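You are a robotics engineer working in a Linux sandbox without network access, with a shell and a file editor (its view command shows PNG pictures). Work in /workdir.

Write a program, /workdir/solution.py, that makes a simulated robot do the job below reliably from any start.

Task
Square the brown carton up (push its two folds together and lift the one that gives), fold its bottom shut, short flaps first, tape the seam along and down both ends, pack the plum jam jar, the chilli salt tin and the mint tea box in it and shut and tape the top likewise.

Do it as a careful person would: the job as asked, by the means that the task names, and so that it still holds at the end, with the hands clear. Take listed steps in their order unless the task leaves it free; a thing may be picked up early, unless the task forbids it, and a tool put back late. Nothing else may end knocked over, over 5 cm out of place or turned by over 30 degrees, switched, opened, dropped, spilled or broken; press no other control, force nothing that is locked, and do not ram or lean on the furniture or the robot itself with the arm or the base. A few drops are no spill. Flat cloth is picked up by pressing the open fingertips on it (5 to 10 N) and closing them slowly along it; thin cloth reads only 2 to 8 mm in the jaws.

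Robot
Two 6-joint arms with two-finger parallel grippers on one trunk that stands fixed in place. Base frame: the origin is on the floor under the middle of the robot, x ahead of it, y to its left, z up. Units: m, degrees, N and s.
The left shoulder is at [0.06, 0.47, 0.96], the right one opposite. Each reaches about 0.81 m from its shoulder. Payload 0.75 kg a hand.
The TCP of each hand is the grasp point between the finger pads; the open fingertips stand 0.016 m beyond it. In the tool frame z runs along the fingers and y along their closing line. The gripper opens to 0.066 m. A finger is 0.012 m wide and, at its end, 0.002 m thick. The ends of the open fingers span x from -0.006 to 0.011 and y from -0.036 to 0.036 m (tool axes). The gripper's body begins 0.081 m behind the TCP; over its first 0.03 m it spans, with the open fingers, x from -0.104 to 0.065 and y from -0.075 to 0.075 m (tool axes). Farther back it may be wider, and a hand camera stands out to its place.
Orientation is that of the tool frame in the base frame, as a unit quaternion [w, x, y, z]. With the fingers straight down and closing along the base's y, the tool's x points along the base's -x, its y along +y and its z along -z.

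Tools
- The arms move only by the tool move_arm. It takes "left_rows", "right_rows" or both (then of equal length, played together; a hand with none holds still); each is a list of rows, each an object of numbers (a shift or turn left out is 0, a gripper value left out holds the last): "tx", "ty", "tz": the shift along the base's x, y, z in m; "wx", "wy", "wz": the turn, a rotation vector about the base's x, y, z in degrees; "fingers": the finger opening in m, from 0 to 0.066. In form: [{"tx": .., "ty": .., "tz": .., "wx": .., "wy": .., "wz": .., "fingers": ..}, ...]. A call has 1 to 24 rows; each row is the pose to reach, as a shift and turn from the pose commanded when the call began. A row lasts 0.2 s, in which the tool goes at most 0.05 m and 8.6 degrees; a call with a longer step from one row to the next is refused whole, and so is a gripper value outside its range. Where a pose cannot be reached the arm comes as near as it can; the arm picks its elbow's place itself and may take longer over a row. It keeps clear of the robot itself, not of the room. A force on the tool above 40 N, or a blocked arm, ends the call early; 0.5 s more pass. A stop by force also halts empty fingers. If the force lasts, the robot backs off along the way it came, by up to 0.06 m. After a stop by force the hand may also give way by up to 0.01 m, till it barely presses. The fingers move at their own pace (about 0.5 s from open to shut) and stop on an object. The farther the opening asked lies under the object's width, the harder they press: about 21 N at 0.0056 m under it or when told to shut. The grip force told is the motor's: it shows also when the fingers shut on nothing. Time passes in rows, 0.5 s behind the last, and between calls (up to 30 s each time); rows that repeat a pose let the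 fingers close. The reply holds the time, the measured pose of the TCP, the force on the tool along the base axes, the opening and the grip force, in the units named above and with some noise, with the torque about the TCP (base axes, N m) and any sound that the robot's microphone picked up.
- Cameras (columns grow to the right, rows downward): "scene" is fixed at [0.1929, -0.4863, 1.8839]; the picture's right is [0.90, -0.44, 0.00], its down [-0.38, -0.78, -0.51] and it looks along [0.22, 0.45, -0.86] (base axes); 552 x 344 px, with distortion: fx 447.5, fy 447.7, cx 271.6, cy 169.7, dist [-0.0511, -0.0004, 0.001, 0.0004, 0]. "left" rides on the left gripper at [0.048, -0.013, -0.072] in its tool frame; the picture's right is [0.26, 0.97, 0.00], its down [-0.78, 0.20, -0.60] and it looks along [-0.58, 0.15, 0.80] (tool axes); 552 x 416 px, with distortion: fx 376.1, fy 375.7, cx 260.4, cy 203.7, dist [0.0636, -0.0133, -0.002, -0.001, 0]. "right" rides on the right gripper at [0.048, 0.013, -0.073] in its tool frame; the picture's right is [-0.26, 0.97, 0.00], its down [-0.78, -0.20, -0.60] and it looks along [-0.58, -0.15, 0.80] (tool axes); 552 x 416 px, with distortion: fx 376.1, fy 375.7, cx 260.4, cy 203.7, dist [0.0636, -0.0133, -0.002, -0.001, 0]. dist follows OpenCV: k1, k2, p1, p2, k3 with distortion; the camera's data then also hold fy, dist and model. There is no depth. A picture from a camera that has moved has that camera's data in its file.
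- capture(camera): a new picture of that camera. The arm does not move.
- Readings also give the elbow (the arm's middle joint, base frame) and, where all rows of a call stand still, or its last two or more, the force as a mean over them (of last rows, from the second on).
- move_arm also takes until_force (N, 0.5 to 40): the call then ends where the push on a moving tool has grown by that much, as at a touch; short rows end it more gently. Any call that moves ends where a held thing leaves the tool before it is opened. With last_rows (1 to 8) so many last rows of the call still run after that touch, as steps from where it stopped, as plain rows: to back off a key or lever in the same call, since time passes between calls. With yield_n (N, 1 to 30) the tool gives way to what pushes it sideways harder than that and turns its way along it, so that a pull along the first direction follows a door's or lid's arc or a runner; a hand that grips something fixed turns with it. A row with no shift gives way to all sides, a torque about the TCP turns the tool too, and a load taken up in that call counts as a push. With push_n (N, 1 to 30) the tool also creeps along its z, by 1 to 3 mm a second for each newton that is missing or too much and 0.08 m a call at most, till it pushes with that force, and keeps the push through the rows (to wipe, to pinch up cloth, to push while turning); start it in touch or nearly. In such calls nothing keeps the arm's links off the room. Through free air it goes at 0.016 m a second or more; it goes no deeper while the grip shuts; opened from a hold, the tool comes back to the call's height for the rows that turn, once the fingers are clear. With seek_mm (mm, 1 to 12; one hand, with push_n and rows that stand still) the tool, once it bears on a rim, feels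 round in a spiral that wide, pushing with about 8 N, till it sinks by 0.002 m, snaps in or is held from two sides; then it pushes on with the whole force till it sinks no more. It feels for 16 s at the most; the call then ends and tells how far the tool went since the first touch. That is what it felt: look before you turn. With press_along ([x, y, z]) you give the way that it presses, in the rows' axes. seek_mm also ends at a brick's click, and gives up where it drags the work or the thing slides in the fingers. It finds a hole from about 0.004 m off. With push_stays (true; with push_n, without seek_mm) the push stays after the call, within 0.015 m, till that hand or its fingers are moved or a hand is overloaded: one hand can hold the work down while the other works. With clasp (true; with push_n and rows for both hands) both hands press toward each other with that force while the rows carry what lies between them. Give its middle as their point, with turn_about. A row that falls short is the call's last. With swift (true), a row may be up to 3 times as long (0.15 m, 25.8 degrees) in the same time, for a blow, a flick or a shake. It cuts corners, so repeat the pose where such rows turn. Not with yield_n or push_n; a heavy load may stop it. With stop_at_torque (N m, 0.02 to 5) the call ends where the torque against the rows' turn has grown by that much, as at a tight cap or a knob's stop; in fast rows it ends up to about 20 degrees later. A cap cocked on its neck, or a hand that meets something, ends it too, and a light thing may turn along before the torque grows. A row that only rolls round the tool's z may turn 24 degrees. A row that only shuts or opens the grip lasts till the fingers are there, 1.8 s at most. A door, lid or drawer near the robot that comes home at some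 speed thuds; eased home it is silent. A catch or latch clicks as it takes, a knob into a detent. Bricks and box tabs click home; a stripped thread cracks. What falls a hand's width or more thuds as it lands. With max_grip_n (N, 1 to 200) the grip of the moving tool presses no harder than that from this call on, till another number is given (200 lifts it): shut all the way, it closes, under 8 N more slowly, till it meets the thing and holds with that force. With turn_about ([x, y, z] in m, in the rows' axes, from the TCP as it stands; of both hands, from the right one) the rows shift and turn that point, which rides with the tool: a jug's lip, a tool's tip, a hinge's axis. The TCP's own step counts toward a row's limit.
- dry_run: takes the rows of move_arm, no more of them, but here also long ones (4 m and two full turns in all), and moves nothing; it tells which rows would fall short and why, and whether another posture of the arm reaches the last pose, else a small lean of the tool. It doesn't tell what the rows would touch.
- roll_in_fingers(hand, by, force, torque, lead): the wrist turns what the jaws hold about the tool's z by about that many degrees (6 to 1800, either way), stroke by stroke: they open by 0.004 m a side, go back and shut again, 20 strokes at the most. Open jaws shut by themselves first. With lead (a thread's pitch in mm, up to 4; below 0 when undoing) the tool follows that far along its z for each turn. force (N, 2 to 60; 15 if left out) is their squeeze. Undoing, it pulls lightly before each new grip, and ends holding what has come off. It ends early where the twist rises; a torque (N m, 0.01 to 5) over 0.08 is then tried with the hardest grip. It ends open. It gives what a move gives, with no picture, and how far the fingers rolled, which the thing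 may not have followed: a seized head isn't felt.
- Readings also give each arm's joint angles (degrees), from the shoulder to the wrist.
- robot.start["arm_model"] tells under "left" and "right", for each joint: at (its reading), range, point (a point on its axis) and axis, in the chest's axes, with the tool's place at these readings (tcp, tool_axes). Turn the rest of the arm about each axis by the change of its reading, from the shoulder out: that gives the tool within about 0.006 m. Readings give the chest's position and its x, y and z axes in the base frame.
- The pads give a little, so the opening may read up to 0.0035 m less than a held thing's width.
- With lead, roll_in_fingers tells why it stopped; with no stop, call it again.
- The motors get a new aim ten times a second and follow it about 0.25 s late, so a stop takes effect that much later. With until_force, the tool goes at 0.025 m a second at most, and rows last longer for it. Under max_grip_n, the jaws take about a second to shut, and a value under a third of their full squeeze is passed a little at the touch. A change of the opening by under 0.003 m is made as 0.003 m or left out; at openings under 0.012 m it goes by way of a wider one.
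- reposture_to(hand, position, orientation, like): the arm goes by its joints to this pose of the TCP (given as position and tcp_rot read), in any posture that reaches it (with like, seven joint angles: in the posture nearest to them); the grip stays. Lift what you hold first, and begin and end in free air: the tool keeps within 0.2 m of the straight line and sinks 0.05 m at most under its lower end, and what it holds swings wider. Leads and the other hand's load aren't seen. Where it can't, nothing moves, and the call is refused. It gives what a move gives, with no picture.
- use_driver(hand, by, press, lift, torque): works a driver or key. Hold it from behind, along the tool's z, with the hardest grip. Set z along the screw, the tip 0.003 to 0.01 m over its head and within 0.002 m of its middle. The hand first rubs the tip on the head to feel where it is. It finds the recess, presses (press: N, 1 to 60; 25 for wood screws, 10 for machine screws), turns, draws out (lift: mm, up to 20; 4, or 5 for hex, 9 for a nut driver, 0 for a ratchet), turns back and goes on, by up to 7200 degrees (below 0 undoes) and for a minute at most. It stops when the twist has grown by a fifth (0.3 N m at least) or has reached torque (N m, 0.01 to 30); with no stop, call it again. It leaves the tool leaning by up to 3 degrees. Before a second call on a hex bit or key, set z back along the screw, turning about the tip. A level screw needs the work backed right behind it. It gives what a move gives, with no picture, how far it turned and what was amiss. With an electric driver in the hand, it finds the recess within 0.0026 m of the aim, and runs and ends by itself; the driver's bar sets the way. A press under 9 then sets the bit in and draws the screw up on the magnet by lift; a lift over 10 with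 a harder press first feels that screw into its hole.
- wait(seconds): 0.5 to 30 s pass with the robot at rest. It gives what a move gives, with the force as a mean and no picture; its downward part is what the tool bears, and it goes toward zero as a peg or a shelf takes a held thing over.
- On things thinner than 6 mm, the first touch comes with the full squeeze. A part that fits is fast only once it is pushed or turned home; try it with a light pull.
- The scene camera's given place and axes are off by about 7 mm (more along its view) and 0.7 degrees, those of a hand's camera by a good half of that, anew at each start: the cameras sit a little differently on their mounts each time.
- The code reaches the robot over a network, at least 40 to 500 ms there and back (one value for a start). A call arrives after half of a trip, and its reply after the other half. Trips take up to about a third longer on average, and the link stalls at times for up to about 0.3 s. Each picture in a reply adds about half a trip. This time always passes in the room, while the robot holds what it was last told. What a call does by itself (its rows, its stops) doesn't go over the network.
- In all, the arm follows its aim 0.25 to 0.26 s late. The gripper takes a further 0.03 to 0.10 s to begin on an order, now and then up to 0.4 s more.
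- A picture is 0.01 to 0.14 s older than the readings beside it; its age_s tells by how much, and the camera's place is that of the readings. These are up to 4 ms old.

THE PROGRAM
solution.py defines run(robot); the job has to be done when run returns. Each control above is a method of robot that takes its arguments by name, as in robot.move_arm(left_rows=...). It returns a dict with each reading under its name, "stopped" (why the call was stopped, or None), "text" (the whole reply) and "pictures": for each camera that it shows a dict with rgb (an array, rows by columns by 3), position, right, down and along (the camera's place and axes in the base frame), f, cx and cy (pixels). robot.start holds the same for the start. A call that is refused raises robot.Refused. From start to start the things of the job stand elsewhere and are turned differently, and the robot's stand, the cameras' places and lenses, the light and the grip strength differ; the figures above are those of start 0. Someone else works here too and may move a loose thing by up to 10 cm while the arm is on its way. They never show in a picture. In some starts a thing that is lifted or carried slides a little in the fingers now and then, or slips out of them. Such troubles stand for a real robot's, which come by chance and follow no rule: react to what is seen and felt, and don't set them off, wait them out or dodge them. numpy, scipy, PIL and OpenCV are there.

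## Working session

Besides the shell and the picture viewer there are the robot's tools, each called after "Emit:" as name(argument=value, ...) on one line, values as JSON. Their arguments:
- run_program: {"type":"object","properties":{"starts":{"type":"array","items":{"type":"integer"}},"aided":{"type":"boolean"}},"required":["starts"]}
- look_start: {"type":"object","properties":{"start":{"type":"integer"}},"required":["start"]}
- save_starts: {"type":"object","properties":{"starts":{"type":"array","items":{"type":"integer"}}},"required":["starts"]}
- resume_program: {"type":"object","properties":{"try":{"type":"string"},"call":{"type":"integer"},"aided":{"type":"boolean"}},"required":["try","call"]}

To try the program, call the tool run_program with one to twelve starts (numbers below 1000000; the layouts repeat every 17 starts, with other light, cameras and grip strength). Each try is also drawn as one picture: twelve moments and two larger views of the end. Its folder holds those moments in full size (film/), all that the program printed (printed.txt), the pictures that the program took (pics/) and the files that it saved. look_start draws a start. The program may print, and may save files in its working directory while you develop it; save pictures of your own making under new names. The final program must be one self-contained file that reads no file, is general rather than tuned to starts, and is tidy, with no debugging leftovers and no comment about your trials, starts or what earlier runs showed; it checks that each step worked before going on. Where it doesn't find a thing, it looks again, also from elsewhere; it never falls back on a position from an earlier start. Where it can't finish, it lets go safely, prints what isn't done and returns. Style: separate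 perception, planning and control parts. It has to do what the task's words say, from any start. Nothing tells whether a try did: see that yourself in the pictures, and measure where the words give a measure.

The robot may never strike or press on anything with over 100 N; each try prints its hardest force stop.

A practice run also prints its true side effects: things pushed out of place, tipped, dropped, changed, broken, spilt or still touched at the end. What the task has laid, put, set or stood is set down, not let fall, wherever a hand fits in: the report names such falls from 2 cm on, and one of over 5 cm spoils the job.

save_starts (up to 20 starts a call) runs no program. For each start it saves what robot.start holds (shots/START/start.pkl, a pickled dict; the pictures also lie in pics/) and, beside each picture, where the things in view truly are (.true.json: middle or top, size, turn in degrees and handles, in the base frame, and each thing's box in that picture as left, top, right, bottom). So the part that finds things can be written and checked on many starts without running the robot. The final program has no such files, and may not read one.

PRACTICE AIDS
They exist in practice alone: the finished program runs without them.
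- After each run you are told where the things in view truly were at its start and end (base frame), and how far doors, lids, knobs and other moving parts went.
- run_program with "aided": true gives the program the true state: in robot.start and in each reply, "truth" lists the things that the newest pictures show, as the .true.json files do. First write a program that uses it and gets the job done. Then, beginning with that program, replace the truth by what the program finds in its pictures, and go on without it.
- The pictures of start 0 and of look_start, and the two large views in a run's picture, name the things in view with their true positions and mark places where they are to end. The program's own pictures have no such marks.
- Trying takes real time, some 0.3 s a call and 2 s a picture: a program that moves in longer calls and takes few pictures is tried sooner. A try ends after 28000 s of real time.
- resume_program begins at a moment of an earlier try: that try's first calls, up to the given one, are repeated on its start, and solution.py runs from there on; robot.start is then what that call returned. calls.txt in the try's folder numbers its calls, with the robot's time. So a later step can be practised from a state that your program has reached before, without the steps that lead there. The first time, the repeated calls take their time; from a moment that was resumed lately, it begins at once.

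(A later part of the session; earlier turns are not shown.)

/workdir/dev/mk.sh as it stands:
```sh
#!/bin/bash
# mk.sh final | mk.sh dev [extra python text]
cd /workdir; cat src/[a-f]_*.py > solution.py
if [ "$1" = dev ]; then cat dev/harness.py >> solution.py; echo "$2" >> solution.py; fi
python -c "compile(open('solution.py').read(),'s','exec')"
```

```bash
cd /workdir; cut -c1-230 runs/070_start9/dev.txt
```

```text
> 115 t=239 close_bottom pic 0
> 115 t=239 close_bottom/close pic 0
  = carton pics 0.. shares [0.84] cpu 1.0 found [382 20 864] -39.4 bot 0 [0 -0 0 0] true [387 20 864] -38.9 bot 0 [0 0 0 0] 
> 118 t=239 close_bottom/close/shut_bottom pic 3
> 118 t=239 close_bottom/close/shut_bottom/fold_short_bottom pic 3
   119 approach travel n11 L lack[-0 1 1] F[1 -1 2] w0 R lack[-1 2 1] F[0 -0 1] w0  | [387 20 864] -38.9 bot 0 [0 0 0 0] 
  = carton pics 3.. shares [0.69] cpu 0.9 found [382 21 864] -39.6 bot 0 [0 -0 0 -0] true [387 20 864] -38.9 bot 0 [0 0 0 0] 
   123 fold_short_bottom follow n2 L lack[-0 0 1] F[5 -4 1] w0 R lack[0 1 0] F[-0 -0 2] w0  | [387 20 864] -38.9 bot 0 [0 0 0 0] 
   124 fold_short_bottom follow n12 L lack[11 12 -1] F[-2 -3 2] w0 R lack[-3 -4 -4] F[1 0 1] w0  | [383 18 864] -38.2 bot 4 [152 155 0 0] 
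   126 fold_short_bottom follow n6 L lack[1 1 3] F[0 -0 -1] w0 R lack[-1 0 -1] F[2 5 -0] w0  | [384 18 864] -38.5 bot 3 [100 101 0 0] 
   127 fold_short_bottom follow n3 L lack[1 -0 1] F[-6 3 -2] w0 R lack[-0 1 1] F[0 1 -2] w0  | [384 18 864] -38.5 bot 3 [100 101 0 0] 
  = carton pics 6.. shares [0.78] cpu 1.0 found [378 18 864] -39.0 bot 2 [100 101 -1 -1] true [384 18 864] -38.5 bot 3 [100 101 0 0] 
   131 approach travel n18 L lack[-0 -1 1] F[0 -0 1] w0 R lack[-1 1 -1] F[1 1 1] w0  | [384 18 864] -38.5 bot 3 [100 101 0 0] 
  = carton pics 9.. shares [0.7] cpu 0.8 found [379 18 864] -38.5 bot 2 [97 101 -0 0] true [384 18 864] -38.5 bot 3 [100 101 0 0] 
   135 shut_bottom follow n2 L lack[-2 -1 2] F[1 0 1] w0 R lack[0 2 -0] F[-5 -3 -1] w0  | [384 18 864] -38.5 bot 3 [100 101 0 0] 
   136 shut_bottom settle n1 L lack[0 1 -3] F[2 -2 -0] w0 R lack[-1 -0 -1] F[-0 -1 0] w0  | [384 18 864] -38.5 bot 3 [100 101 0 0] 
   137 shut_bottom settle n1 L lack[3 -1 4] F[-0 -0 1] w0  | [384 18 864] -38.5 bot 3 [100 101 0 0] 
   138 shut_bottom settle n1 L lack[-1 -0 -2] F[-0 -1 -2] w0  | [384 18 864] -38.5 bot 3 [100 101 0 0] 
   139 shut_bottom follow n4 L lack[5 2 1] F[-6 6 0] w0 R lack[-4 4 -4] F[-2 -6 -0] w0  | [384 18 864] -38.5 bot 3 [98 98 11 10] 
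   140 shut_bottom follow n2 L lack[5 3 1] F[-8 6 2] w0 R lack[-7 5 -0] F[5 -2 2] w0  | [384 18 864] -38.4 bot 3 [98 98 26 22] 
   141 shut_bottom follow n2 L lack[5 4 1] F[-7 5 3] w0 R lack[-8 5 0] F[10 2 3] w0  | [384 18 864] -38.4 bot 3 [98 98 42 36] 
   142 shut_bottom follow n2 L lack[5 4 1] F[-4 4 5] w0 R lack[-5 3 2] F[8 3 6] w0  | [384 18 864] -38.5 bot 3 [98 98 57 55] 
   143 shut_bottom follow n6 L lack[19 12 -1] F[-6 -2 14] w0 R lack[-6 2 1] F[10 4 6] w0  | [378 22 864] -38.9 bot 3 [98 98 90 62] 
> 143 t=290 close_bottom/close/shut_bottom/lay_bar pic 12
   144 lay_bar move n6 R lack[2 -0 7] F[6 2 2] w0  | [379 22 864] -38.7 bot 3 [98 98 90 80] 
   145 lay_bar move n3 R lack[3 -2 -0] F[0 1 15] w0  | [379 22 864] -38.7 bot 3 [98 98 90 87] 
   146 lay_bar shift n4 L lack[-0 0 -2] F[-0 -2 -2] w0  | [379 22 864] -38.7 bot 3 [98 98 90 87] 
   147 lay_bar shift n3 L lack[-1 0 -4] F[2 -2 1] w0  | [379 22 864] -38.7 bot 3 [98 98 90 87] 
> 147 t=297 close_bottom/close/shut_bottom/lay_bar/press_bar pic 12
   148 press_bar move n2 R lack[2 -2 1] F[-0 1 18] w0  | [380 21 864] -38.7 bot 3 [98 98 90 87] 
  = carton pics 12.. shares [0.72] cpu 0.6 found [375 21 864] -39.2 bot 2 [90 90 90 90] true [380 21 864] -38.7 bot 3 [98 98 90 87] 
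> 150 t=298 close_bottom/close/take_gun pic 14
   151 approach travel n21 L lack[-0 1 1] F[0 -0 1] w51  | [380 20 864] -38.7 bot 3 [98 98 90 87] 
   152 approach travel n2 L lack[0 1 2] F[-1 -1 1] w51  | [380 20 864] -38.7 bot 3 [98 98 90 87] 
  = tape gun pics 14.. shares [0.87] cpu 0.3 found [593 297 769] -0.3 true [598 300 769] 0.0 
   155 take_gun move n3 L lack[1 -0 -0] F[1 -0 2] w51  | [380 20 864] -39.0 bot 3 [98 98 90 87] 
   156 take_gun move n4 L lack[0 0 -0] F[0 -1 1] w51  | [380 20 864] -39.0 bot 3 [98 98 90 87] 
   157 take_gun grip n1 L lack[2 -1 2] F[-2 2 2] w22  | [380 20 864] -39.0 bot 3 [98 98 90 87] 
   158 take_gun shift n10 L lack[-1 1 0] F[-0 1 -6] w22  | [380 20 864] -39.0 bot 3 [98 98 90 87] 
   159 take_gun shift n6 L lack[-1 -1 1] F[0 1 -6] w22  | [380 20 864] -39.0 bot 3 [98 98 90 87] 
> 159 t=319 close_bottom/close/aim_roller pic 16
   160 aim_roller travel n21 L lack[-2 1 2] F[-2 3 -8] w22 roller [-17 127 139] TRUE [-53 138 135] lean -26 tilt 89 | [380 20 864] -39.0 bot 3 [98 98 90 87] 
   161 aim_roller travel n11 L lack[-2 -1 -4] F[0 2 -3] w22 roller [-41 -72 54] TRUE [-48 -74 51] lean 0 tilt 90 | [380 20 864] -39.0 bot 3 [98 98 90 87] 
   162 aim_roller roll n3 L lack[-3 2 3] F[1 -7 -2] w22 roller [-42 -65 22] TRUE [-49 -68 19] lean 0 tilt 89 | [380 20 864] -39.0 bot 3 [98 98 90 87] 
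   163 aim_roller roll n3 L lack[3 1 -2] F[1 -4 5] w22 roller [-45 -66 14] TRUE [-54 -68 10] lean 1 tilt 90 | [380 20 864] -39.0 bot 3 [98 98 90 87] 
   164 aim_roller roll n2 L lack[4 3 -1] F[1 -5 4] w22 roller [-45 -62 12] TRUE [-57 -63 10] lean 1 tilt 89 | [380 20 864] -39.0 bot 3 [98 98 90 87] 
> 164 t=332 close_bottom/close/aim_roller/see_roller pic 16
  = find_roller [-8 8 0] 0.56
  = find_seam 3.1 0.77
> 165 t=332 close_bottom/close/tape_near_end pic 17
   166 tape_near_end roll n3 L lack[-2 -1 1] F[-2 5 -7] w22 roller [-43 -67 29] TRUE [-38 -69 29] lean -0 tilt 89 | [381 20 864] -39.0 bot 3 [98 98 90 87] 
   167 tape_near_end roll n7 L lack[0 0 2] F[-0 4 -5] w22 roller [0 -138 -41] TRUE [5 -139 -41] lean -0 tilt 89 | [381 20 864] -39.0 bot 3 [98 98 90 87] 
> 167 t=336 close_bottom/close/tape_near_end/lay pic 17
   168 lay roll n2 L lack[-1 2 3] F[3 -9 -2] w22 roller [3 -133 -54] TRUE [7 -134 -54] lean -0 tilt 89 | [381 20 864] -39.0 bot 3 [98 98 90 87] 
   169 lay roll n3 L lack[-5 -2 0] F[-0 -11 -1] w23 roller [6 -100 -49] TRUE [9 -121 -54] lean 1 tilt 90 | [381 20 864] -39.0 bot 3 [98 98 90 87] 
   170 lay roll n6 L lack[-6 -4 -3] F[-3 -1 -4] w23 roller [8 -99 -5] TRUE [12 -121 -9] lean 2 tilt 91 | [381 20 864] -39.0 bot 3 [98 98 90 87] !rip
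   171 lay roll n4 L lack[-3 1 3] F[3 -9 -2] w22 roller [5 -130 -54] TRUE [16 -131 -56] lean -1 tilt 92 | [381 20 864] -39.0 bot 3 [98 98 90 87] !snap
   172 lay roll n3 L lack[-6 -2 1] F[-1 -13 -3] w24 roller [8 -97 -49] TRUE [17 -122 -58] lean 2 tilt 92 | [382 20 864] -39.0 bot 3 [98 98 90 87] 
   173 lay roll n6 L lack[-8 -7 -4] F[-6 4 -8] w24 roller [8 -91 -3] TRUE [16 -124 -12] lean 3 tilt 91 | [382 20 864] -39.0 bot 3 [98 96 90 87] !rip
   174 tape_near_end roll n3 L lack[-10 -4 -3] F[2 -9 -0] w23 roller [17 -105 5] TRUE [34 -122 -3] lean 3 tilt 97 | [382 20 864] -39.0 bot 3 [98 96 90 87] 
   175 tape_near_end roll n3 L lack[-3 1 4] F[1 -2 -4] w22 roller [17 -118 13] TRUE [34 -124 6] lean 2 tilt 98 | [382 20 864] -39.0 bot 3 [98 96 90 87] 
   176 tape_near_end roll n4 L lack[11 7 4] F[-0 -9 -1] w22 roller [3 -113 13] TRUE [21 -119 5] lean 2 tilt 96 | [382 20 864] -39.0 bot 3 [98 95 90 87] 
   177 tape_near_end roll n1 L lack[9 5 1] F[0 -11 -1] w22 roller [4 -108 16] TRUE [20 -117 9] lean 2 tilt 96 | [382 20 864] -39.0 bot 3 [98 94 90 87] 
   178 tape_near_end roll n1 L lack[2 0 -4] F[-0 -10 1] w22 roller [8 -94 22] TRUE [27 -107 13] lean 2 tilt 97 | [382 20 864] -39.0 bot 3 [98 93 90 88] 
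   179 tape_near_end roll n3 L lack[7 1 -8] F[-1 -1 5] w22 roller [-1 -101 19] TRUE [18 -104 12] lean 2 tilt 96 | [381 20 864] -39.0 bot 3 [98 93 90 90] 
> 179 t=356 close_bottom/close/tape_seam pic 17
   180 tape_seam shift n5 R lack[1 -2 0] F[-1 -0 -2] w0 roller [-0 -102 17] TRUE [18 -105 12] lean 2 tilt 95 | [381 20 864] -39.0 bot 3 [93 93 86 90] 
   181 tape_seam move n4 R lack[-0 -1 0] F[-1 1 -1] w0 roller [1 -103 18] TRUE [18 -104 12] lean 2 tilt 96 | [382 19 864] -39.0 bot 3 [93 93 53 90] 
> 181 t=359 close_bottom/close/tape_seam/see_roller pic 17
  = find_roller [-11 22 0] 0.05
  = find_seam 0.4 1.25
   183 tape_seam move n1 R lack[-2 0 2] F[5 2 0] w0 roller [1 -103 18] TRUE [18 -106 11] lean 2 tilt 96 | [382 19 864] -38.7 bot 3 [93 93 53 90] 
> 183 t=361 close_bottom/close/tape_seam/lay pic 18
   184 lay roll n2 L lack[5 2 -7] F[-2 2 2] w22 roller [-0 -99 17] TRUE [18 -101 11] lean 1 tilt 95 | [382 19 864] -38.7 bot 2 [93 93 53 90] 
   185 lay roll n2 L lack[4 3 -7] F[0 -5 12] w22 roller [3 -100 18] TRUE [18 -100 11] lean 1 tilt 95 | [382 19 864] -38.7 bot 2 [93 93 53 90] 
   186 lay roll n19 L lack[6 2 -6] F[2 -3 7] w22 roller [-1 -6 18] TRUE [14 -7 11] lean 10 tilt 94 | [382 20 864] -38.9 bot 2 [93 93 53 90] !snap
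   187 lay roll n11 L lack[-3 -2 -6] F[-2 6 -2] w22 roller [5 -89 17] TRUE [17 -87 11] lean -1 tilt 93 | [382 20 864] -38.9 bot 2 [93 93 53 90] 
   188 lay roll n3 L lack[-1 -1 -4] F[-1 5 3] w22 roller [2 -93 15] TRUE [12 -88 11] lean -1 tilt 92 | [381 20 864] -38.7 bot 2 [93 93 53 90] 
   189 lay roll n19 L lack[6 2 -4] F[1 -3 8] w22 roller [-2 -8 16] TRUE [10 -7 10] lean 10 tilt 92 | [381 20 864] -38.7 bot 2 [93 93 52 90] 
   190 lay roll n11 L lack[-1 -3 -4] F[-2 7 -2] w22 roller [13 -90 15] TRUE [13 -90 11] lean 0 tilt 91 | [382 19 864] -38.7 bot 2 [93 93 52 90] 
   191 lay roll n3 L lack[-1 1 -3] F[1 -2 10] w22 roller [15 -96 13] TRUE [15 -90 11] lean -1 tilt 91 | [382 19 864] -38.7 bot 2 [93 93 52 90] 
   192 lay roll n19 L lack[6 2 -3] F[1 -4 8] w22 roller [4 -6 15] TRUE [8 -6 11] lean 10 tilt 90 | [382 20 864] -38.9 bot 2 [93 93 51 90] 
   193 lay roll n11 L lack[-2 -2 -3] F[-1 7 -3] w22 roller [-4 -89 14] TRUE [-0 -88 11] lean -1 tilt 91 | [382 19 864] -38.5 bot 2 [93 93 49 90] 
   194 lay roll n3 L lack[2 1 -1] F[-1 4 4] w22 roller [-7 -96 13] TRUE [0 -88 11] lean -2 tilt 91 | [382 19 864] -38.5 bot 2 [93 93 49 90] 
   195 lay roll n19 L lack[5 2 -2] F[1 -3 8] w22 roller [-10 -6 14] TRUE [-2 -7 10] lean 10 tilt 91 | [382 19 864] -38.5 bot 2 [93 93 40 90] 
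> 195 t=398 close_bottom/close/tape_seam/lay pic 18
   196 lay roll n3 L lack[2 2 -3] F[-2 2 -0] w22 roller [2 -4 15] TRUE [1 -5 11] lean 10 tilt 90 | [382 19 864] -38.5 bot 2 [93 93 42 90] 
   197 lay roll n2 L lack[2 2 -2] F[-1 -1 6] w22 roller [1 -3 13] TRUE [1 -5 10] lean 10 tilt 89 | [382 19 864] -38.5 bot 2 [93 93 42 90] 
   198 lay roll n21 L lack[2 2 -0] F[-2 -0 7] w22 roller [-1 85 10] TRUE [-2 75 11] lean 27 tilt 89 | [382 19 864] -38.7 bot 2 [93 93 42 90] 
   199 lay roll n2 L lack[2 2 1] F[0 0 7] w22 roller [-2 91 10] TRUE [-2 79 11] lean 30 tilt 90 | [382 19 864] -38.7 bot 2 [93 93 42 90] 
   200 lay roll n13 L lack[-1 -1 -1] F[-3 4 -2] w22 roller [2 2 12] TRUE [3 -0 11] lean 10 tilt 89 | [382 19 864] -38.7 bot 2 [93 93 42 90] 
   201 lay roll n3 L lack[-1 -0 -2] F[-2 3 5] w22 roller [2 1 13] TRUE [1 0 10] lean 10 tilt 89 | [382 19 864] -38.7 bot 2 [93 93 42 90] 
   202 lay roll n21 L lack[1 -0 2] F[-1 -0 8] w23 roller [-1 91 8] TRUE [-1 76 11] lean 28 tilt 89 | [382 20 864] -38.9 bot 2 [93 93 42 90] 
   203 lay roll n2 L lack[3 2 2] F[-2 -1 8] w23 roller [-2 92 7] TRUE [-0 76 11] lean 31 tilt 89 | [382 20 864] -38.9 bot 2 [93 93 42 90] 
   204 lay roll n13 L lack[-1 -1 1] F[-3 4 -3] w22 roller [9 2 11] TRUE [9 -1 11] lean 10 tilt 89 | [382 20 864] -38.9 bot 2 [93 93 42 90] 
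   205 lay roll n3 L lack[-1 -0 -0] F[-2 1 5] w22 roller [8 2 12] TRUE [10 -2 11] lean 10 tilt 89 | [382 20 864] -38.9 bot 2 [93 93 42 90] 
   206 lay roll n21 L lack[-1 -3 -0] F[1 0 10] w22 roller [7 94 10] TRUE [9 87 11] lean 25 tilt 90 | [382 20 864] -38.7 bot 2 [93 93 42 90] 
   207 lay roll n2 L lack[1 1 -1] F[-0 -1 9] w22 roller [7 95 10] TRUE [9 88 11] lean 27 tilt 90 | [382 20 864] -38.7 bot 2 [93 93 42 90] 
   208 lay roll n13 L lack[-4 -2 0] F[-2 4 -2] w22 roller [-3 4 11] TRUE [-1 -1 11] lean 11 tilt 90 | [382 20 864] -38.5 bot 2 [93 93 41 90] 
   209 lay roll n3 L lack[-3 -1 -1] F[-0 2 5] w22 roller [-5 4 12] TRUE [-3 -1 11] lean 11 tilt 89 | [381 20 864] -38.7 bot 2 [93 93 41 90] 
   210 lay roll n21 L lack[2 3 0] F[1 -2 10] w22 roller [-7 86 9] TRUE [-4 80 11] lean 26 tilt 90 | [380 22 864] -38.7 bot 2 [93 93 40 90] 
   211 lay roll n2 L lack[2 3 1] F[0 -2 9] w22 roller [-7 91 9] TRUE [-3 83 11] lean 29 tilt 89 | [380 22 864] -38.7 bot 2 [93 93 39 90] 
   212 tape_seam move n4 R lack[-0 -2 -3] F[-1 0 0] w0 roller [-7 91 9] TRUE [-6 83 11] lean 28 tilt 89 | [380 22 864] -38.7 bot 2 [93 93 39 90] 
   213 tape_seam move n5 R lack[0 1 4] F[-0 -0 18] w0 roller [-8 91 8] TRUE [-5 83 10] lean 28 tilt 89 | [380 22 864] -38.9 bot 2 [93 100 39 91] 
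> 213 t=446 close_bottom/close/tape_far_end pic 18
   214 tape_far_end roll n7 L lack[3 3 2] F[-4 1 4] w22 roller [-2 103 7] TRUE [-1 94 11] lean 35 tilt 89 | [380 22 864] -38.9 bot 2 [94 102 42 91] 
   215 tape_far_end roll n6 L lack[-2 -4 9] F[-5 2 -6] w22 roller [-4 122 -1] TRUE [1 120 -3] lean 40 tilt 89 | [380 22 864] -38.9 bot 2 [94 102 42 91] 
   216 tape_far_end roll n13 L lack[0 2 -0] F[0 -1 -3] w22 roller [1 124 -6] TRUE [6 121 -6] lean 56 tilt 90 | [380 22 864] -38.9 bot 2 [94 102 42 91] 
> 216 t=454 close_bottom/close/tape_far_end/lay pic 18
   217 lay roll n2 L lack[0 2 -4] F[0 1 -3] w22 roller [2 122 -10] TRUE [8 121 -13] lean 60 tilt 90 | [380 22 864] -38.9 bot 2 [94 102 42 91] 
   218 lay roll n3 L lack[1 5 -5] F[9 2 -4] w24 roller [4 107 -1] TRUE [7 121 -23] lean 56 tilt 91 | [380 22 864] -38.9 bot 2 [94 102 42 91] 
   219 lay roll n6 L lack[3 7 -10] F[2 3 -3] w24 roller [2 104 -36] TRUE [-2 121 -61] lean 56 tilt 94 | [380 22 864] -38.9 bot 2 [94 102 42 91] 
   220 lay roll n4 L lack[-1 2 -1] F[0 -0 -6] w24 roller [3 121 -12] TRUE [-2 138 -36] lean 53 tilt 94 | [380 22 864] -38.9 bot 2 [94 102 42 91] 
   221 lay roll n3 L lack[3 10 -6] F[9 3 -5] w25 roller [2 102 1] TRUE [-9 122 -29] lean 54 tilt 95 | [380 22 864] -38.9 bot 2 [94 102 42 91] 
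   222 lay roll n6 L lack[5 9 -11] F[3 5 -2] w25 roller [3 100 -33] TRUE [-11 123 -65] lean 54 tilt 96 | [380 22 864] -38.9 bot 2 [94 102 42 91] 
   223 lay roll n4 L lack[1 5 -0] F[1 -0 -7] w25 roller [10 117 -12] TRUE [-6 139 -40] lean 52 tilt 96 | [380 22 864] -38.9 bot 2 [94 102 42 91] 
   224 lay roll n3 L lack[5 12 -5] F[9 3 -5] w25 roller [9 100 -1] TRUE [-7 123 -33] lean 53 tilt 96 | [380 22 864] -39.1 bot 2 [94 102 42 91] 
   225 lay roll n6 L lack[6 11 -10] F[5 4 -2] w26 roller [8 99 -35] TRUE [-9 121 -65] lean 54 tilt 97 | [380 22 864] -39.1 bot 2 [94 102 42 91] 
   226 lay roll n4 L lack[-1 1 -2] F[2 -1 -6] w26 roller [-3 122 -10] TRUE [-21 147 -42] lean 50 tilt 97 | [380 22 864] -39.1 bot 2 [94 102 42 91] 
   227 lay roll n3 L lack[6 12 -6] F[9 3 -5] w26 roller [-6 99 0] TRUE [-23 122 -31] lean 53 tilt 97 | [380 22 864] -39.1 bot 2 [94 102 42 91] 
   228 lay roll n6 L lack[5 10 -10] F[4 4 -2] w26 roller [-5 98 -33] TRUE [-24 124 -66] lean 53 tilt 97 | [380 22 864] -39.1 bot 2 [94 102 42 91] 
   229 tape_far_end roll n8 L lack[5 8 1] F[3 0 -6] w26 roller [-1 101 -47] TRUE [-20 133 -73] lean 40 tilt 94 | [380 22 864] -39.1 bot 2 [94 102 42 91] 
   230 tape_far_end roll n5 L lack[-3 -2 -1] F[8 2 -4] w26 roller [4 114 -47] TRUE [-14 146 -68] lean 33 tilt 92 | [380 22 864] -39.1 bot 2 [94 102 44 91] 
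   231 tape_far_end roll n4 L lack[-9 -11 -2] F[11 3 -2] w26 roller [5 125 -48] TRUE [-13 159 -64] lean 27 tilt 91 | [380 22 864] -39.0 bot 2 [94 102 46 91] 
   232 tape_far_end roll n4 L lack[-13 -14 -1] F[11 4 -2] w26 roller [6 131 -50] TRUE [-11 169 -63] lean 21 tilt 90 | [376 20 864] -38.4 bot 0 [101 102 50 91] 
   233 tape_far_end roll n4 L lack[-18 -19 -3] F[11 5 -1] w26 roller [9 139 -49] TRUE [-6 182 -58] lean 14 tilt 89 | [376 20 864] -38.2 bot -0 [102 102 54 91] 
   234 tape_far_end roll n9 L lack[1 2 -1] F[-5 1 -5] w24 roller [1 146 -48] TRUE [-1 176 -61] lean 27 tilt 92 | [374 20 864] -38.0 bot -0 [104 102 52 91] 
   235 tape_far_end roll n7 L lack[1 0 -1] F[-5 2 -7] w24 roller [1 160 43] TRUE [-2 192 30] lean 22 tilt 91 | [375 20 864] -38.0 bot -0 [104 102 52 91] 
   236 close shift n5 R lack[2 -3 -2] F[1 0 -0] w0  | [374 24 864] -38.5 bot -1 [93 93 52 80] 
   237 close shift n2 R lack[1 -3 2] F[1 -0 -2] w0  | [372 26 864] -39.1 bot -1 [93 93 52 54] 
> 237 t=493 close_bottom/close/put_gun pic 18
   238 put_gun travel n21 L lack[-2 0 1] F[4 -1 -4] w23  | [372 26 864] -39.1 bot -1 [93 93 52 54] 
   239 put_gun travel n9 L lack[-1 1 -0] F[3 -1 -5] w23  | [372 26 864] -39.1 bot -1 [93 93 52 54] 
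   240 put_gun move n2 L lack[-1 1 2] F[0 -0 -3] w23  | [372 26 864] -39.1 bot -1 [93 93 52 54] 
   241 put_gun settle n1 L lack[0 1 0] F[3 -1 -5] w23  | [372 26 864] -39.1 bot -1 [93 93 52 54] 
   242 put_gun move n8 L lack[-2 1 -2] F[-1 -0 0] w22  | [372 26 864] -39.1 bot -1 [93 93 52 54] 
   243 put_gun move n9 L lack[-2 -1 -1] F[0 1 -2] w22  | [372 26 864] -39.1 bot -1 [93 93 52 54] 
   244 put_gun move n1 L lack[-0 -1 1] F[1 0 -1] w22  | [372 26 864] -39.1 bot -1 [93 93 52 54] 
   245 put_gun grip n1 L lack[1 -2 1] F[0 0 0] w50  | [372 26 864] -39.1 bot -1 [93 93 52 54] 
   246 put_gun shift n5 L lack[0 -2 -2] F[0 1 -2] w50  | [372 26 864] -39.1 bot -1 [93 93 52 54] 
   247 put_gun move n2 L lack[2 -0 -1] F[0 -1 -2] w50  | [372 26 864] -39.1 bot -1 [93 93 52 54] 
  = tape gun pics 18.. shares [0.8] cpu 0.3 found [567 422 769] 8.8 true [572 424 769] 9.0 
> 249 t=516 close_bottom/close/check_tape pic 20
   250 check_tape travel n21 L lack[0 0 2] F[-4 2 0] w66 R lack[-2 -0 -1] F[2 2 1] w66  | [372 26 864] -39.1 bot -1 [93 93 52 54] 
  = carton pics 20.. shares [0.65] cpu 0.9 found [368 26 864] -39.6 bot -1 [90 90 90 90] true [372 26 864] -39.1 bot -1 [93 93 52 54] BAD
  = find_bare {'near end': 0, 'far end': 3, 'near half': 0, 'far half': 0}
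TROUBLE check_tape tape is lacking at the far end
Trouble('tape is lacking at the far end')
```

View /workdir/runs/070_start9/film.png

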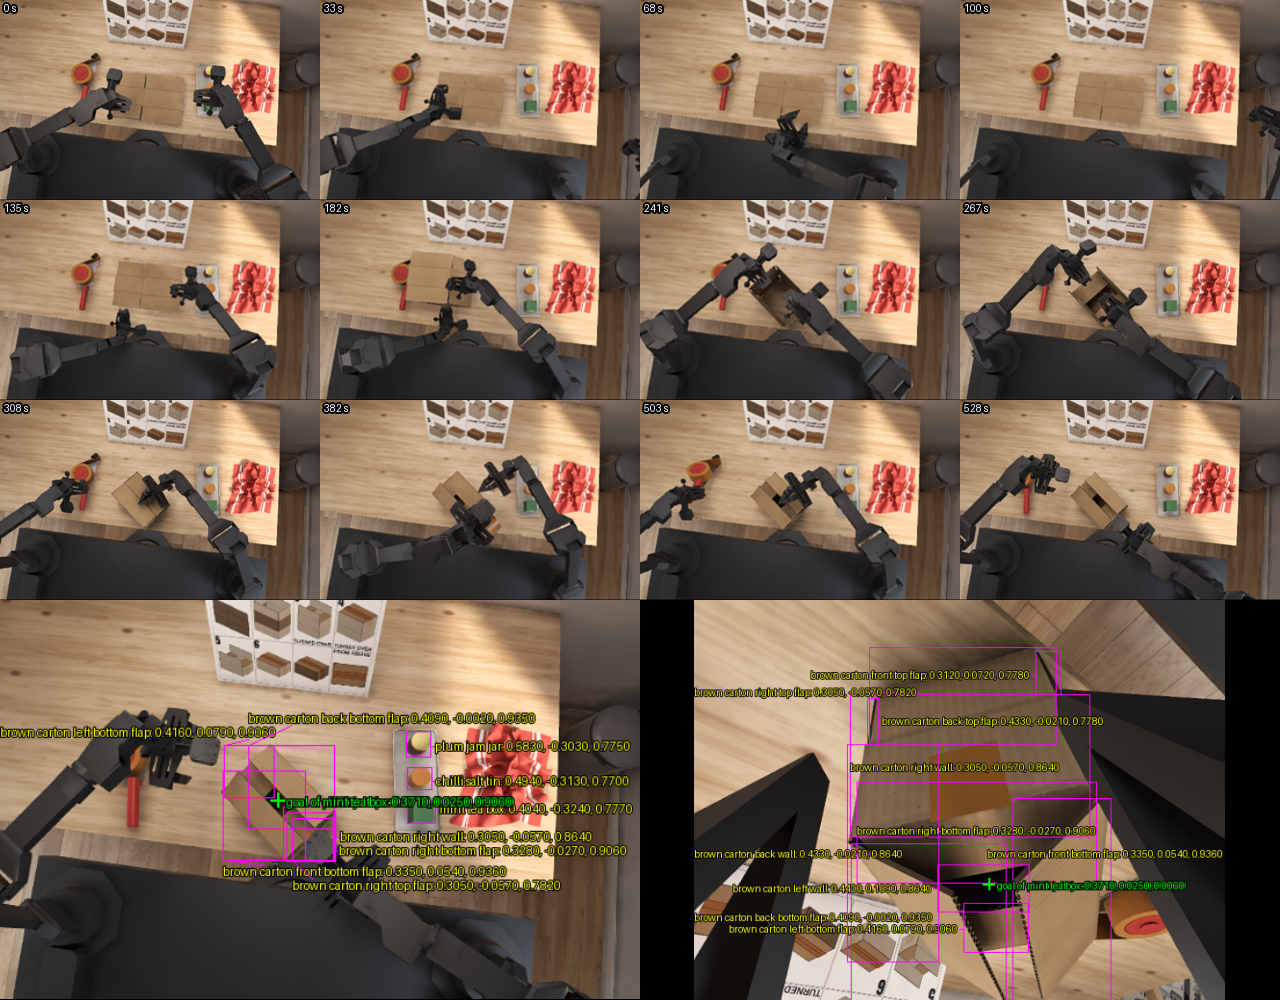

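```bash
cd /workdir; for r in 068_start9 067_start9; do echo == $r; grep -v '^>' runs/$r/dev.txt | sed -e 's/| \[/|[/' | cut -c1-175 | head -42; done
```

```text
== 068_start9
   158 tape_near_end travel n21 L lack[-2 0 1] F[-1 4 -8] w22 roller [150 159] TRUE [-25 162 163] lean -38 tilt 80 |[378 26 863] -47.5 bot 3 [96 95 90 89] 
   159 tape_near_end travel n15 L lack[-1 -2 -7] F[0 -0 -2] w22 roller [-161 47] TRUE [3 -163 49] lean 2 tilt 93 |[378 26 863] -47.5 bot 3 [96 95 90 89] 
  = hold -0.2057 -0.0036 52.5 share 0.10
   162 tape_near_end roll n4 L lack[-2 2 4] F[2 -8 -2] w22 roller [-133 -54] TRUE [-1 -136 -51] lean -0 tilt 89 |[377 27 863] -47.0 bot 3 [96 95 90 89] 
   163 tape_near_end settle n1 L lack[0 -0 1] F[1 -5 -4] w22 roller [-135 -51] TRUE [-4 -138 -48] lean 1 tilt 89 |[377 27 863] -47.0 bot 3 [96 95 90 89] 
   164 tape_near_end settle n1 L lack[1 -1 -2] F[-2 4 -6] w22 roller [-137 -48] TRUE [-7 -140 -46] lean 1 tilt 89 |[377 27 863] -47.0 bot 3 [96 95 90 89] 
   165 tape_near_end settle n1 L lack[-1 -0 -3] F[-1 2 -4] w22 roller [-133 -47] TRUE [-2 -135 -44] lean 0 tilt 90 |[377 27 863] -47.0 bot 3 [96 94 90 89] 
   166 tape_near_end roll n3 L lack[-4 -2 0] F[-1 -9 -2] w23 roller [-103 -48] TRUE [-3 -122 -48] lean 1 tilt 90 |[377 27 863] -47.0 bot 3 [96 93 90 89] !rip
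   167 tape_near_end roll n7 L lack[-6 -5 -7] F[-5 3 -5] w23 roller [-98 2] TRUE [-2 -119 -0] lean 2 tilt 90 |[377 27 863] -47.0 bot 3 [96 93 90 89] !rip
   168 tape_near_end roll n2 L lack[-15 -8 -8] F[-2 5 -6] w22 roller [-92 12] TRUE [5 -97 12] lean -3 tilt 91 |[377 27 863] -47.0 bot 3 [96 93 90 89] 
   169 tape_near_end roll n4 L lack[-6 -4 -6] F[-1 7 -9] w22 roller [-113 27] TRUE [2 -118 27] lean 1 tilt 90 |[377 27 863] -47.0 bot 3 [96 93 90 89] 
   170 tape_near_end roll n3 L lack[-10 -4 0] F[2 -8 -1] w22 roller [-86 20] TRUE [1 -89 21] lean -2 tilt 90 |[377 27 863] -47.0 bot 3 [96 93 90 89] 
   171 tape_near_end roll n4 L lack[-4 -5 2] F[1 -6 4] w22 roller [-77 11] TRUE [-5 -78 11] lean -1 tilt 89 |[377 26 863] -47.0 bot 3 [96 93 90 90] !rip
   172 CODE shift n5 R lack[1 1 -2] F[-1 0 -1] w0 roller [-77 10] TRUE [-7 -78 10] lean -1 tilt 90 |[381 23 864] -47.0 bot 3 [96 93 90 90] 
   173 CODE move n6 R lack[0 -0 -1] F[3 3 -2] w0 roller [-76 11] TRUE [-6 -76 11] lean -2 tilt 90 |[381 22 864] -47.0 bot 3 [95 93 90 90] 
   175 CODE roll n2 L lack[1 -2 1] F[-3 6 -5] w22 roller [-87 11] TRUE [3 -88 10] lean -0 tilt 90 |[381 22 864] -47.0 bot 3 [95 93 90 90][? -0 ? ?] 
   177 CODE roll n2 L lack[-4 -4 2] F[-0 5 2] w22 roller [-91 10] TRUE [3 -88 10] lean -0 tilt 90 |[381 22 864] -47.0 bot 3 [95 93 90 90][? ? ? ?] !rip
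   179 CODE roll n21 L lack[1 -2 -0] F[2 -3 2] w22 roller [22 11] TRUE [2 22 10] lean 12 tilt 90 |[381 22 864] -47.0 bot 3 [95 93 90 90][? -0 ? ?] !rip, rip, rip, rip
   181 CODE roll n16 L lack[2 1 1] F[-4 2 3] w22 roller [91 10] TRUE [1 89 11] lean 27 tilt 90 |[381 22 864] -47.0 bot 3 [95 93 90 90][? -0 ? ?] !rip, rip
   183 CODE move n4 R lack[0 0 -1] F[-3 -2 -1] w0 roller [92 10] TRUE [1 89 11] lean 27 tilt 90 |[381 22 864] -47.0 bot 3 [94 93 90 90][? -0 ? ?] 
   185 CODE move n5 R lack[1 1 1] F[0 0 18] w0 roller [92 9] TRUE [1 89 11] lean 27 tilt 90 |[381 22 864] -47.0 bot 3 [94 93 90 90][? -0 ? ?] 
   187 CODE roll n7 L lack[3 2 2] F[-6 1 0] w22 roller [102 9] TRUE [4 98 10] lean 34 tilt 90 |[381 22 864] -47.0 bot 3 [94 93 90 90][? -0 ? ?] !rip
   189 CODE roll n6 L lack[-1 -3 5] F[-6 2 -5] w22 roller [119 4] TRUE [3 117 4] lean 40 tilt 90 |[381 22 864] -47.0 bot 3 [94 93 90 90][? -0 ? ?] 
   191 CODE roll n7 L lack[1 -0 -1] F[-7 2 -5] w22 roller [123 6] TRUE [5 122 4] lean 49 tilt 90 |[381 22 864] -47.0 bot 3 [94 93 90 90][? -0 ? ?] 
   193 CODE roll n10 L lack[2 2 -6] F[-7 0 -4] w22 roller [123 -6] TRUE [7 122 -6] lean 60 tilt 91 |[381 22 864] -47.0 bot 3 [94 93 90 90][? -0 ? ?] 
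   195 CODE roll n2 L lack[0 0 -6] F[10 1 -4] w22 roller [116 -1] TRUE [10 120 -10] lean 59 tilt 91 |[381 22 864] -47.0 bot 3 [94 93 90 90][? -0 ? ?] 
   197 CODE roll n1 L lack[3 4 -7] F[10 0 -4] w23 roller [109 4] TRUE [9 120 -12] lean 57 tilt 90 |[381 22 864] -47.0 bot 3 [94 93 90 90][? -0 ? ?] 
   199 CODE roll n1 L lack[3 4 -9] F[13 3 -4] w24 roller [108 7] TRUE [4 121 -11] lean 57 tilt 92 |[382 22 864] -47.3 bot 3 [94 93 90 90][? -0 ? ?] !rip
   201 CODE roll n3 L lack[4 4 -11] F[2 4 -3] w24 roller [107 -8] TRUE [3 120 -27] lean 57 tilt 93 |[382 22 864] -47.3 bot 3 [94 93 90 90][? -0 ? ?] !rip
   203 CODE roll n4 L lack[4 4 -15] F[4 3 -2] w24 roller [107 -23] TRUE [3 120 -43] lean 57 tilt 93 |[382 22 864] -47.3 bot 3 [94 93 90 90][? -0 ? ?] !rip
   205 CODE roll n5 L lack[5 9 -3] F[9 -1 -4] w24 roller [103 -41] TRUE [1 119 -58] lean 48 tilt 92 |[382 22 864] -47.3 bot 3 [94 93 90 90][? -0 ? ?] 
   207 CODE roll n5 L lack[5 7 -3] F[8 -0 -4] w24 roller [103 -42] TRUE [4 121 -56] lean 40 tilt 92 |[382 22 864] -47.3 bot 3 [94 93 90 90][? -0 ? ?] 
   209 CODE roll n5 L lack[3 5 -3] F[8 -1 -4] w24 roller [104 -42] TRUE [4 124 -54] lean 33 tilt 91 |[381 22 864] -47.0 bot 3 [94 93 90 90][? -0 ? ?] !snap
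   211 CODE roll n3 L lack[2 3 -6] F[-6 1 -6] w24 roller [142 -42] TRUE [5 163 -52] lean 30 tilt 92 |[382 22 864] -47.3 bot 3 [94 93 90 90][? -0 ? ?] 
   213 CODE roll n7 L lack[2 -1 -5] F[-8 3 -8] w24 roller [161 46] TRUE [3 184 38] lean 23 tilt 92 |[382 22 864] -47.3 bot 3 [94 93 90 90][? -0 ? ?] 
   214 CODE shift n5 R lack[-0 1 -0] F[1 -0 -2] w0 roller [160 45] TRUE [1 184 38] lean 23 tilt 92 |[382 21 864] -47.7 bot 3 [94 93 90 90] 
   215 CODE shift n2 R lack[-0 1 0] F[-0 1 -1] w0 roller [160 46] TRUE [3 182 38] lean 24 tilt 92 |[382 21 864] -47.7 bot 3 [94 93 90 90] 
   216 put_gun travel n21 L lack[-3 0 1] F[5 -2 -4] w23  |[382 21 864] -47.7 bot 3 [94 93 90 90] 
   217 put_gun travel n14 L lack[-2 0 -0] F[4 -1 -5] w22  |[382 21 864] -47.7 bot 3 [94 93 90 90] 
   218 put_gun move n2 L lack[-1 -0 -0] F[1 0 -1] w22  |[382 21 864] -47.7 bot 3 [94 93 90 90] 
   219 put_gun move n8 L lack[-3 2 -1] F[-0 1 1] w22  |[382 21 864] -47.7 bot 3 [94 93 90 90] 
   220 put_gun move n9 L lack[-1 1 -1] F[-3 1 10] w22  |[382 21 864] -47.7 bot 3 [94 93 90 90] 
== 067_start9
   158 tape_near_end travel n21 L lack[-3 0 1] F[-1 4 -8] w22 roller [150 159] TRUE [-24 163 164] lean -38 tilt 80 |[378 26 863] -47.5 bot 3 [96 95 90 89] 
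   159 tape_near_end travel n15 L lack[-1 -1 -1] F[-1 8 -9] w22 roller [-160 40] TRUE [1 -164 42] lean 2 tilt 92 |[378 26 863] -47.5 bot 3 [96 95 90 89] 
  = hold -0.2059 -0.0025 53.0 share 0.03
   162 tape_near_end roll n4 L lack[-2 2 4] F[2 -8 -2] w22 roller [-133 -53] TRUE [-8 -135 -51] lean -0 tilt 89 |[377 27 863] -47.0 bot 3 [96 95 90 89] 
   163 tape_near_end settle n1 L lack[-1 -0 0] F[2 -7 -3] w22 roller [-134 -50] TRUE [-8 -138 -49] lean 1 tilt 89 |[377 27 863] -47.0 bot 3 [96 95 90 89] 
   164 tape_near_end roll n3 L lack[-3 -3 -2] F[-2 -10 -3] w22 roller [-105 -46] TRUE [-8 -120 -47] lean 1 tilt 90 |[377 27 863] -47.0 bot 3 [96 93 90 89] !rip
   165 tape_near_end roll n7 L lack[-7 -6 -8] F[-5 4 -5] w23 roller [-97 2] TRUE [-6 -119 1] lean 2 tilt 91 |[377 27 863] -47.0 bot 3 [96 93 90 89] !rip
   166 tape_near_end roll n2 L lack[-11 -7 -8] F[-3 6 -6] w22 roller [-98 12] TRUE [-5 -113 11] lean 1 tilt 90 |[377 27 863] -47.0 bot 3 [96 93 90 89] 
   167 tape_near_end roll n4 L lack[-7 -4 -6] F[-1 6 -8] w22 roller [-113 27] TRUE [-7 -118 28] lean 1 tilt 90 |[377 27 863] -47.0 bot 3 [96 93 90 89] 
   168 tape_near_end roll n3 L lack[-10 -5 0] F[2 -8 -0] w22 roller [-85 20] TRUE [-5 -88 22] lean -2 tilt 89 |[377 27 863] -47.0 bot 3 [96 93 90 89] 
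   169 tape_near_end roll n4 L lack[-4 -5 2] F[2 -6 4] w22 roller [-79 11] TRUE [-11 -81 11] lean -0 tilt 89 |[377 26 863] -47.0 bot 3 [96 93 90 90] !rip
   170 CODE shift n5 R lack[0 -0 -4] F[-0 -1 -1] w0 roller [-78 11] TRUE [-14 -78 10] lean -1 tilt 90 |[381 23 864] -47.0 bot 3 [96 93 90 90] 
   171 CODE move n6 R lack[0 0 -0] F[4 2 -1] w0 roller [-78 11] TRUE [-14 -77 10] lean -1 tilt 90 |[381 22 864] -47.0 bot 3 [96 93 90 90] 
no free way for the right arm
no free way for the right arm
   174 CODE travel n2 R lack[1 -1 1] F[4 2 -1] w0 roller [-77 11] TRUE [-14 -77 10] lean -1 tilt 90 |[381 22 864] -47.0 bot 3 [96 93 90 90] 
   176 CODE roll n3 L lack[3 -2 1] F[-3 6 -7] w22 roller [-91 11] TRUE [-7 -91 11] lean 0 tilt 90 |[385 18 864] -47.0 bot 3 [95 93 90 90][? -0 ? 1] 
   178 CODE roll n2 L lack[-2 -4 1] F[-1 5 -0] w22 roller [-92 11] TRUE [-2 -92 11] lean 0 tilt 90 |[385 18 864] -47.0 bot 3 [95 ? 90 90][? ? ? 1] !rip
   180 CODE roll n8 L lack[2 -2 1] F[2 -5 5] w22 roller [-53 11] TRUE [-5 -51 11] lean 4 tilt 90 |[386 17 864] -47.3 bot 3 [95 93 90 90][? ? ? 1] !rip
   182 CODE roll n9 L lack[3 -2 1] F[2 -1 1] w22 roller [-1 11] TRUE [-5 -0 11] lean 10 tilt 90 |[386 17 864] -47.3 bot 3 [95 93 90 90][? -0 ? 1] !rip
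   184 CODE roll n8 L lack[6 1 1] F[-2 1 3] w22 roller [34 11] TRUE [-7 33 11] lean 16 tilt 90 |[385 18 864] -47.0 bot 3 [95 93 90 90][? -0 ? 1] !rip
   186 CODE roll n9 L lack[3 0 1] F[-4 2 1] w22 roller [80 10] TRUE [-5 78 10] lean 23 tilt 90 |[385 18 864] -47.0 bot 3 [95 93 90 90][? -0 ? 1] !rip, rip
   188 CODE move n4 R lack[1 -0 -0] F[-2 -2 -0] w0 roller [80 11] TRUE [-5 78 10] lean 23 tilt 90 |[385 18 864] -47.0 bot 3 [94 93 90 90][? -0 ? 1] 
   190 CODE move n5 R lack[0 2 -0] F[-0 1 19] w0 roller [79 10] TRUE [-5 78 10] lean 23 tilt 90 |[385 18 864] -47.0 bot 3 [94 93 90 90][? -0 ? 1] 
   192 CODE roll n7 L lack[4 1 1] F[-6 2 0] w22 roller [98 10] TRUE [-5 97 11] lean 27 tilt 90 |[385 18 864] -47.0 bot 3 [94 93 90 90][? -0 ? 1] !rip
   194 CODE roll n7 L lack[1 -1 6] F[-6 2 -6] w22 roller [116 5] TRUE [-4 114 6] lean 34 tilt 89 |[385 18 864] -47.0 bot 3 [94 93 90 90][? -0 ? 1] 
   196 CODE roll n7 L lack[2 0 -1] F[-6 1 -6] w22 roller [121 6] TRUE [-2 120 7] lean 42 tilt 90 |[385 18 864] -47.0 bot 3 [94 93 90 90][? -0 ? 1] 
   198 CODE roll n13 L lack[2 2 -5] F[-7 2 -6] w22 roller [122 -11] TRUE [2 121 -11] lean 56 tilt 91 |[385 18 864] -47.0 bot 3 [94 93 90 90][? -0 ? 1] 
   200 CODE roll n2 L lack[2 2 -3] F[10 1 -4] w23 roller [112 -11] TRUE [3 122 -24] lean 53 tilt 90 |[385 18 864] -47.0 bot 3 [94 93 90 90][? -0 ? 1] 
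   202 CODE roll n3 L lack[3 3 -4] F[6 1 -2] w23 roller [110 -24] TRUE [6 122 -39] lean 53 tilt 90 |[385 18 864] -47.0 bot 3 [94 93 90 90][? -0 ? 1] 
   204 CODE roll n3 L lack[3 4 -10] F[3 2 -2] w23 roller [110 -36] TRUE [4 120 -50] lean 53 tilt 90 |[385 18 864] -47.0 bot 3 [94 93 90 90][? -0 ? 1] 
   206 CODE roll n4 L lack[3 5 -5] F[8 -0 -4] w23 roller [108 -41] TRUE [5 120 -54] lean 47 tilt 90 |[385 18 864] -47.0 bot 3 [94 93 90 90][? -0 ? 1] 
   208 CODE roll n4 L lack[2 3 -4] F[8 1 -3] w23 roller [108 -41] TRUE [9 121 -53] lean 41 tilt 90 |[385 18 864] -47.0 bot 3 [94 93 90 90][? -0 ? 1] !snap
   210 CODE roll n3 L lack[0 1 -2] F[1 0 -6] w23 roller [144 -45] TRUE [9 157 -53] lean 31 tilt 91 |[385 18 864] -47.0 bot 3 [94 93 90 90][? -0 ? 1] 
   212 CODE roll n7 L lack[3 -0 -6] F[-7 1 -8] w23 roller [159 47] TRUE [8 173 41] lean 26 tilt 92 |[385 18 864] -47.0 bot 3 [94 93 90 90][? -0 ? 1] 
   213 CODE shift n5 R lack[1 1 -0] F[0 -0 -2] w0 roller [158 47] TRUE [6 173 41] lean 26 tilt 92 |[385 18 864] -47.0 bot 3 [94 93 90 90] 
   214 CODE shift n2 R lack[2 -0 0] F[-1 -0 -1] w0 roller [158 47] TRUE [6 173 41] lean 26 tilt 92 |[385 18 864] -47.0 bot 3 [94 93 90 90] 
   215 put_gun travel n21 L lack[-2 0 1] F[4 -2 -3] w23  |[385 18 864] -47.0 bot 3 [94 93 90 90] 
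   216 put_gun travel n14 L lack[-3 1 -0] F[2 -2 -5] w23  |[385 18 864] -47.0 bot 3 [94 93 90 90] 
   217 put_gun move n2 L lack[-1 1 1] F[0 0 -2] w23  |[385 18 864] -47.0 bot 3 [94 93 90 90] 
   218 put_gun settle n1 L lack[-0 0 -0] F[4 -0 -4] w23  |[385 18 864] -47.0 bot 3 [94 93 90 90] 
   219 put_gun move n8 L lack[-3 1 -2] F[-0 -0 0] w22  |[385 18 864] -47.0 bot 3 [94 93 90 90] 
```

```bash
cd /workdir; dev/mk.sh dev "
RESUME=('070_start9',173); SUBST=True
def CODE(j):
    def look():
        j.eyes.view(SCENE); j.eyes.view(RIGHT); j.eyes.view(LEFT); log('   right lack', mm(j.arms.lack(RIGHT)), 'joint lack', j.arms.arm[LEFT].goal - j.arms.joints(LEFT), j.arms.reply['left_ft_torque'])
    look()
    j.roll([(-WALL, -0.005, 0)], 4.5, -1); look()
    j.roll([(-WALL, 0.002, 0)], 2, -2); look()
    j.roll([(-0.117, 0.019, 0)], 0, -1); look()
    j.roll([(-0.125, 0.035, 0)], 0, 0); look()
"
```

```text
(no output)
```

Emit:
resume_program(try="070_start9", call=173, aided=true)

```text
start 9: the program ran to its end; ended at 363 s after 19 calls; force stops 0; side effects: carton front bottom is still touched; tape gun is still touched; carton back bottom is still touched; picture: runs/071_start9/film.png
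truly, at the start (base frame, m): brown carton middle [0.415, 0.07, 0.742], turned -90.0 degrees; plum jam jar middle [0.583, -0.303, 0.775], turned 97.0 degrees; brown carton inside top [0.372, 0.07, 0.818], turned -90.0 degrees; chilli salt tin middle [0.494, -0.313, 0.77], turned 97.0 degrees; mint tea box middle [0.404, -0.324, 0.777], turned 97.0 degrees; brown carton left bottom flap middle [0.332, 0.1, 0.748], turned to 0.0 degrees (shut 90.0, open 0.0); brown carton front bottom flap middle [0.328, 0.07, 0.742], turned to 0.0 degrees (shut 90.0, open 0.0); brown carton left wall middle [0.415, 0.1, 0.748], turned to 2.0 degrees (shut 90.0, open 0.0); pantry tray middle [0.494, -0.313, 0.746], turned 97.0 degrees; brown carton right wall middle [0.414, -0.11, 0.744], turned to 2.0 degrees (shut 90.0, open 0.0); brown carton left top flap middle [0.497, 0.1, 0.748], turned to 0.0 degrees (shut 90.0, open 0.0); brown carton front top flap middle [0.501, 0.07, 0.742], turned to 0.0 degrees (shut 90.0, open 0.0); brown carton back wall middle [0.414, -0.08, 0.751], turned to 178.0 degrees (shut 90.0, open 0.0); brown carton back bottom flap middle [0.328, -0.08, 0.751], turned to 0.0 degrees (shut 90.0, open 0.0); brown carton back top flap middle [0.501, -0.08, 0.751], turned to 0.0 degrees (shut 90.0, open 0.0); red tape gun middle [0.456, 0.35, 0.769], turned 0.0 degrees
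truly, at the end (base frame, m): brown carton middle [0.324, 0.071, 0.864], turned -128.0 degrees; plum jam jar middle [0.583, -0.303, 0.775], turned 97.0 degrees; brown carton inside top [0.384, 0.023, 0.906], turned -128.0 degrees; chilli salt tin middle [0.494, -0.313, 0.77], turned 97.0 degrees; mint tea box middle [0.404, -0.324, 0.777], turned 97.0 degrees; brown carton front bottom flap middle [0.354, 0.047, 0.912], turned to 90.5 degrees (shut 90.0, open 0.0); brown carton back bottom flap middle [0.41, -0.006, 0.914], turned to 87.2 degrees (shut 90.0, open 0.0); brown carton right bottom flap middle [0.341, -0.034, 0.906], turned to 93.1 degrees (shut 90.0, open 0.0); brown carton left bottom flap middle [0.423, 0.076, 0.903], turned to 98.1 degrees (shut 90.0, open 0.0); red tape gun middle [0.286, -0.13, 1.084], turned -56.0 degrees; brown carton right wall middle [0.316, -0.063, 0.864], turned to 87.4 degrees (shut 90.0, open 0.0); pantry tray middle [0.494, -0.313, 0.746], turned 97.0 degrees; leaflet middle [0.805, 0.05, 0.873], turned -90.0 degrees
truly, parts that move: brown carton left bottom flap turns from 90 (shut) to 0 (open) degrees: 0 at the start, 0 to 155.5 on the way, 98.1 at the end; brown carton front bottom flap turns from 90 (shut) to 0 (open) degrees: 0 at the start, 0 to 90.5 on the way, 90.5 at the end; brown carton left wall turns from 90 (shut) to 0 (open) degrees: 2 at the start, 2 to 89.7 on the way, 87.4 at the end; brown carton right wall turns from 90 (shut) to 0 (open) degrees: 2 at the start, 2 to 89.7 on the way, 87.4 at the end; brown carton left top flap turns from 90 (shut) to 0 (open) degrees: 0 at the start, 0 to 0 on the way, 0 at the end; brown carton front top flap turns from 90 (shut) to 0 (open) degrees: 0 at the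 start, 0 to 5.4 on the way, 2.7 at the end; brown carton back wall turns from 90 (shut) to 0 (open) degrees: 178 at the start, 90.3 to 178 on the way, 92.6 at the end; brown carton back bottom flap turns from 90 (shut) to 0 (open) degrees: 0 at the start, 0 to 87.4 on the way, 87.2 at the end
```

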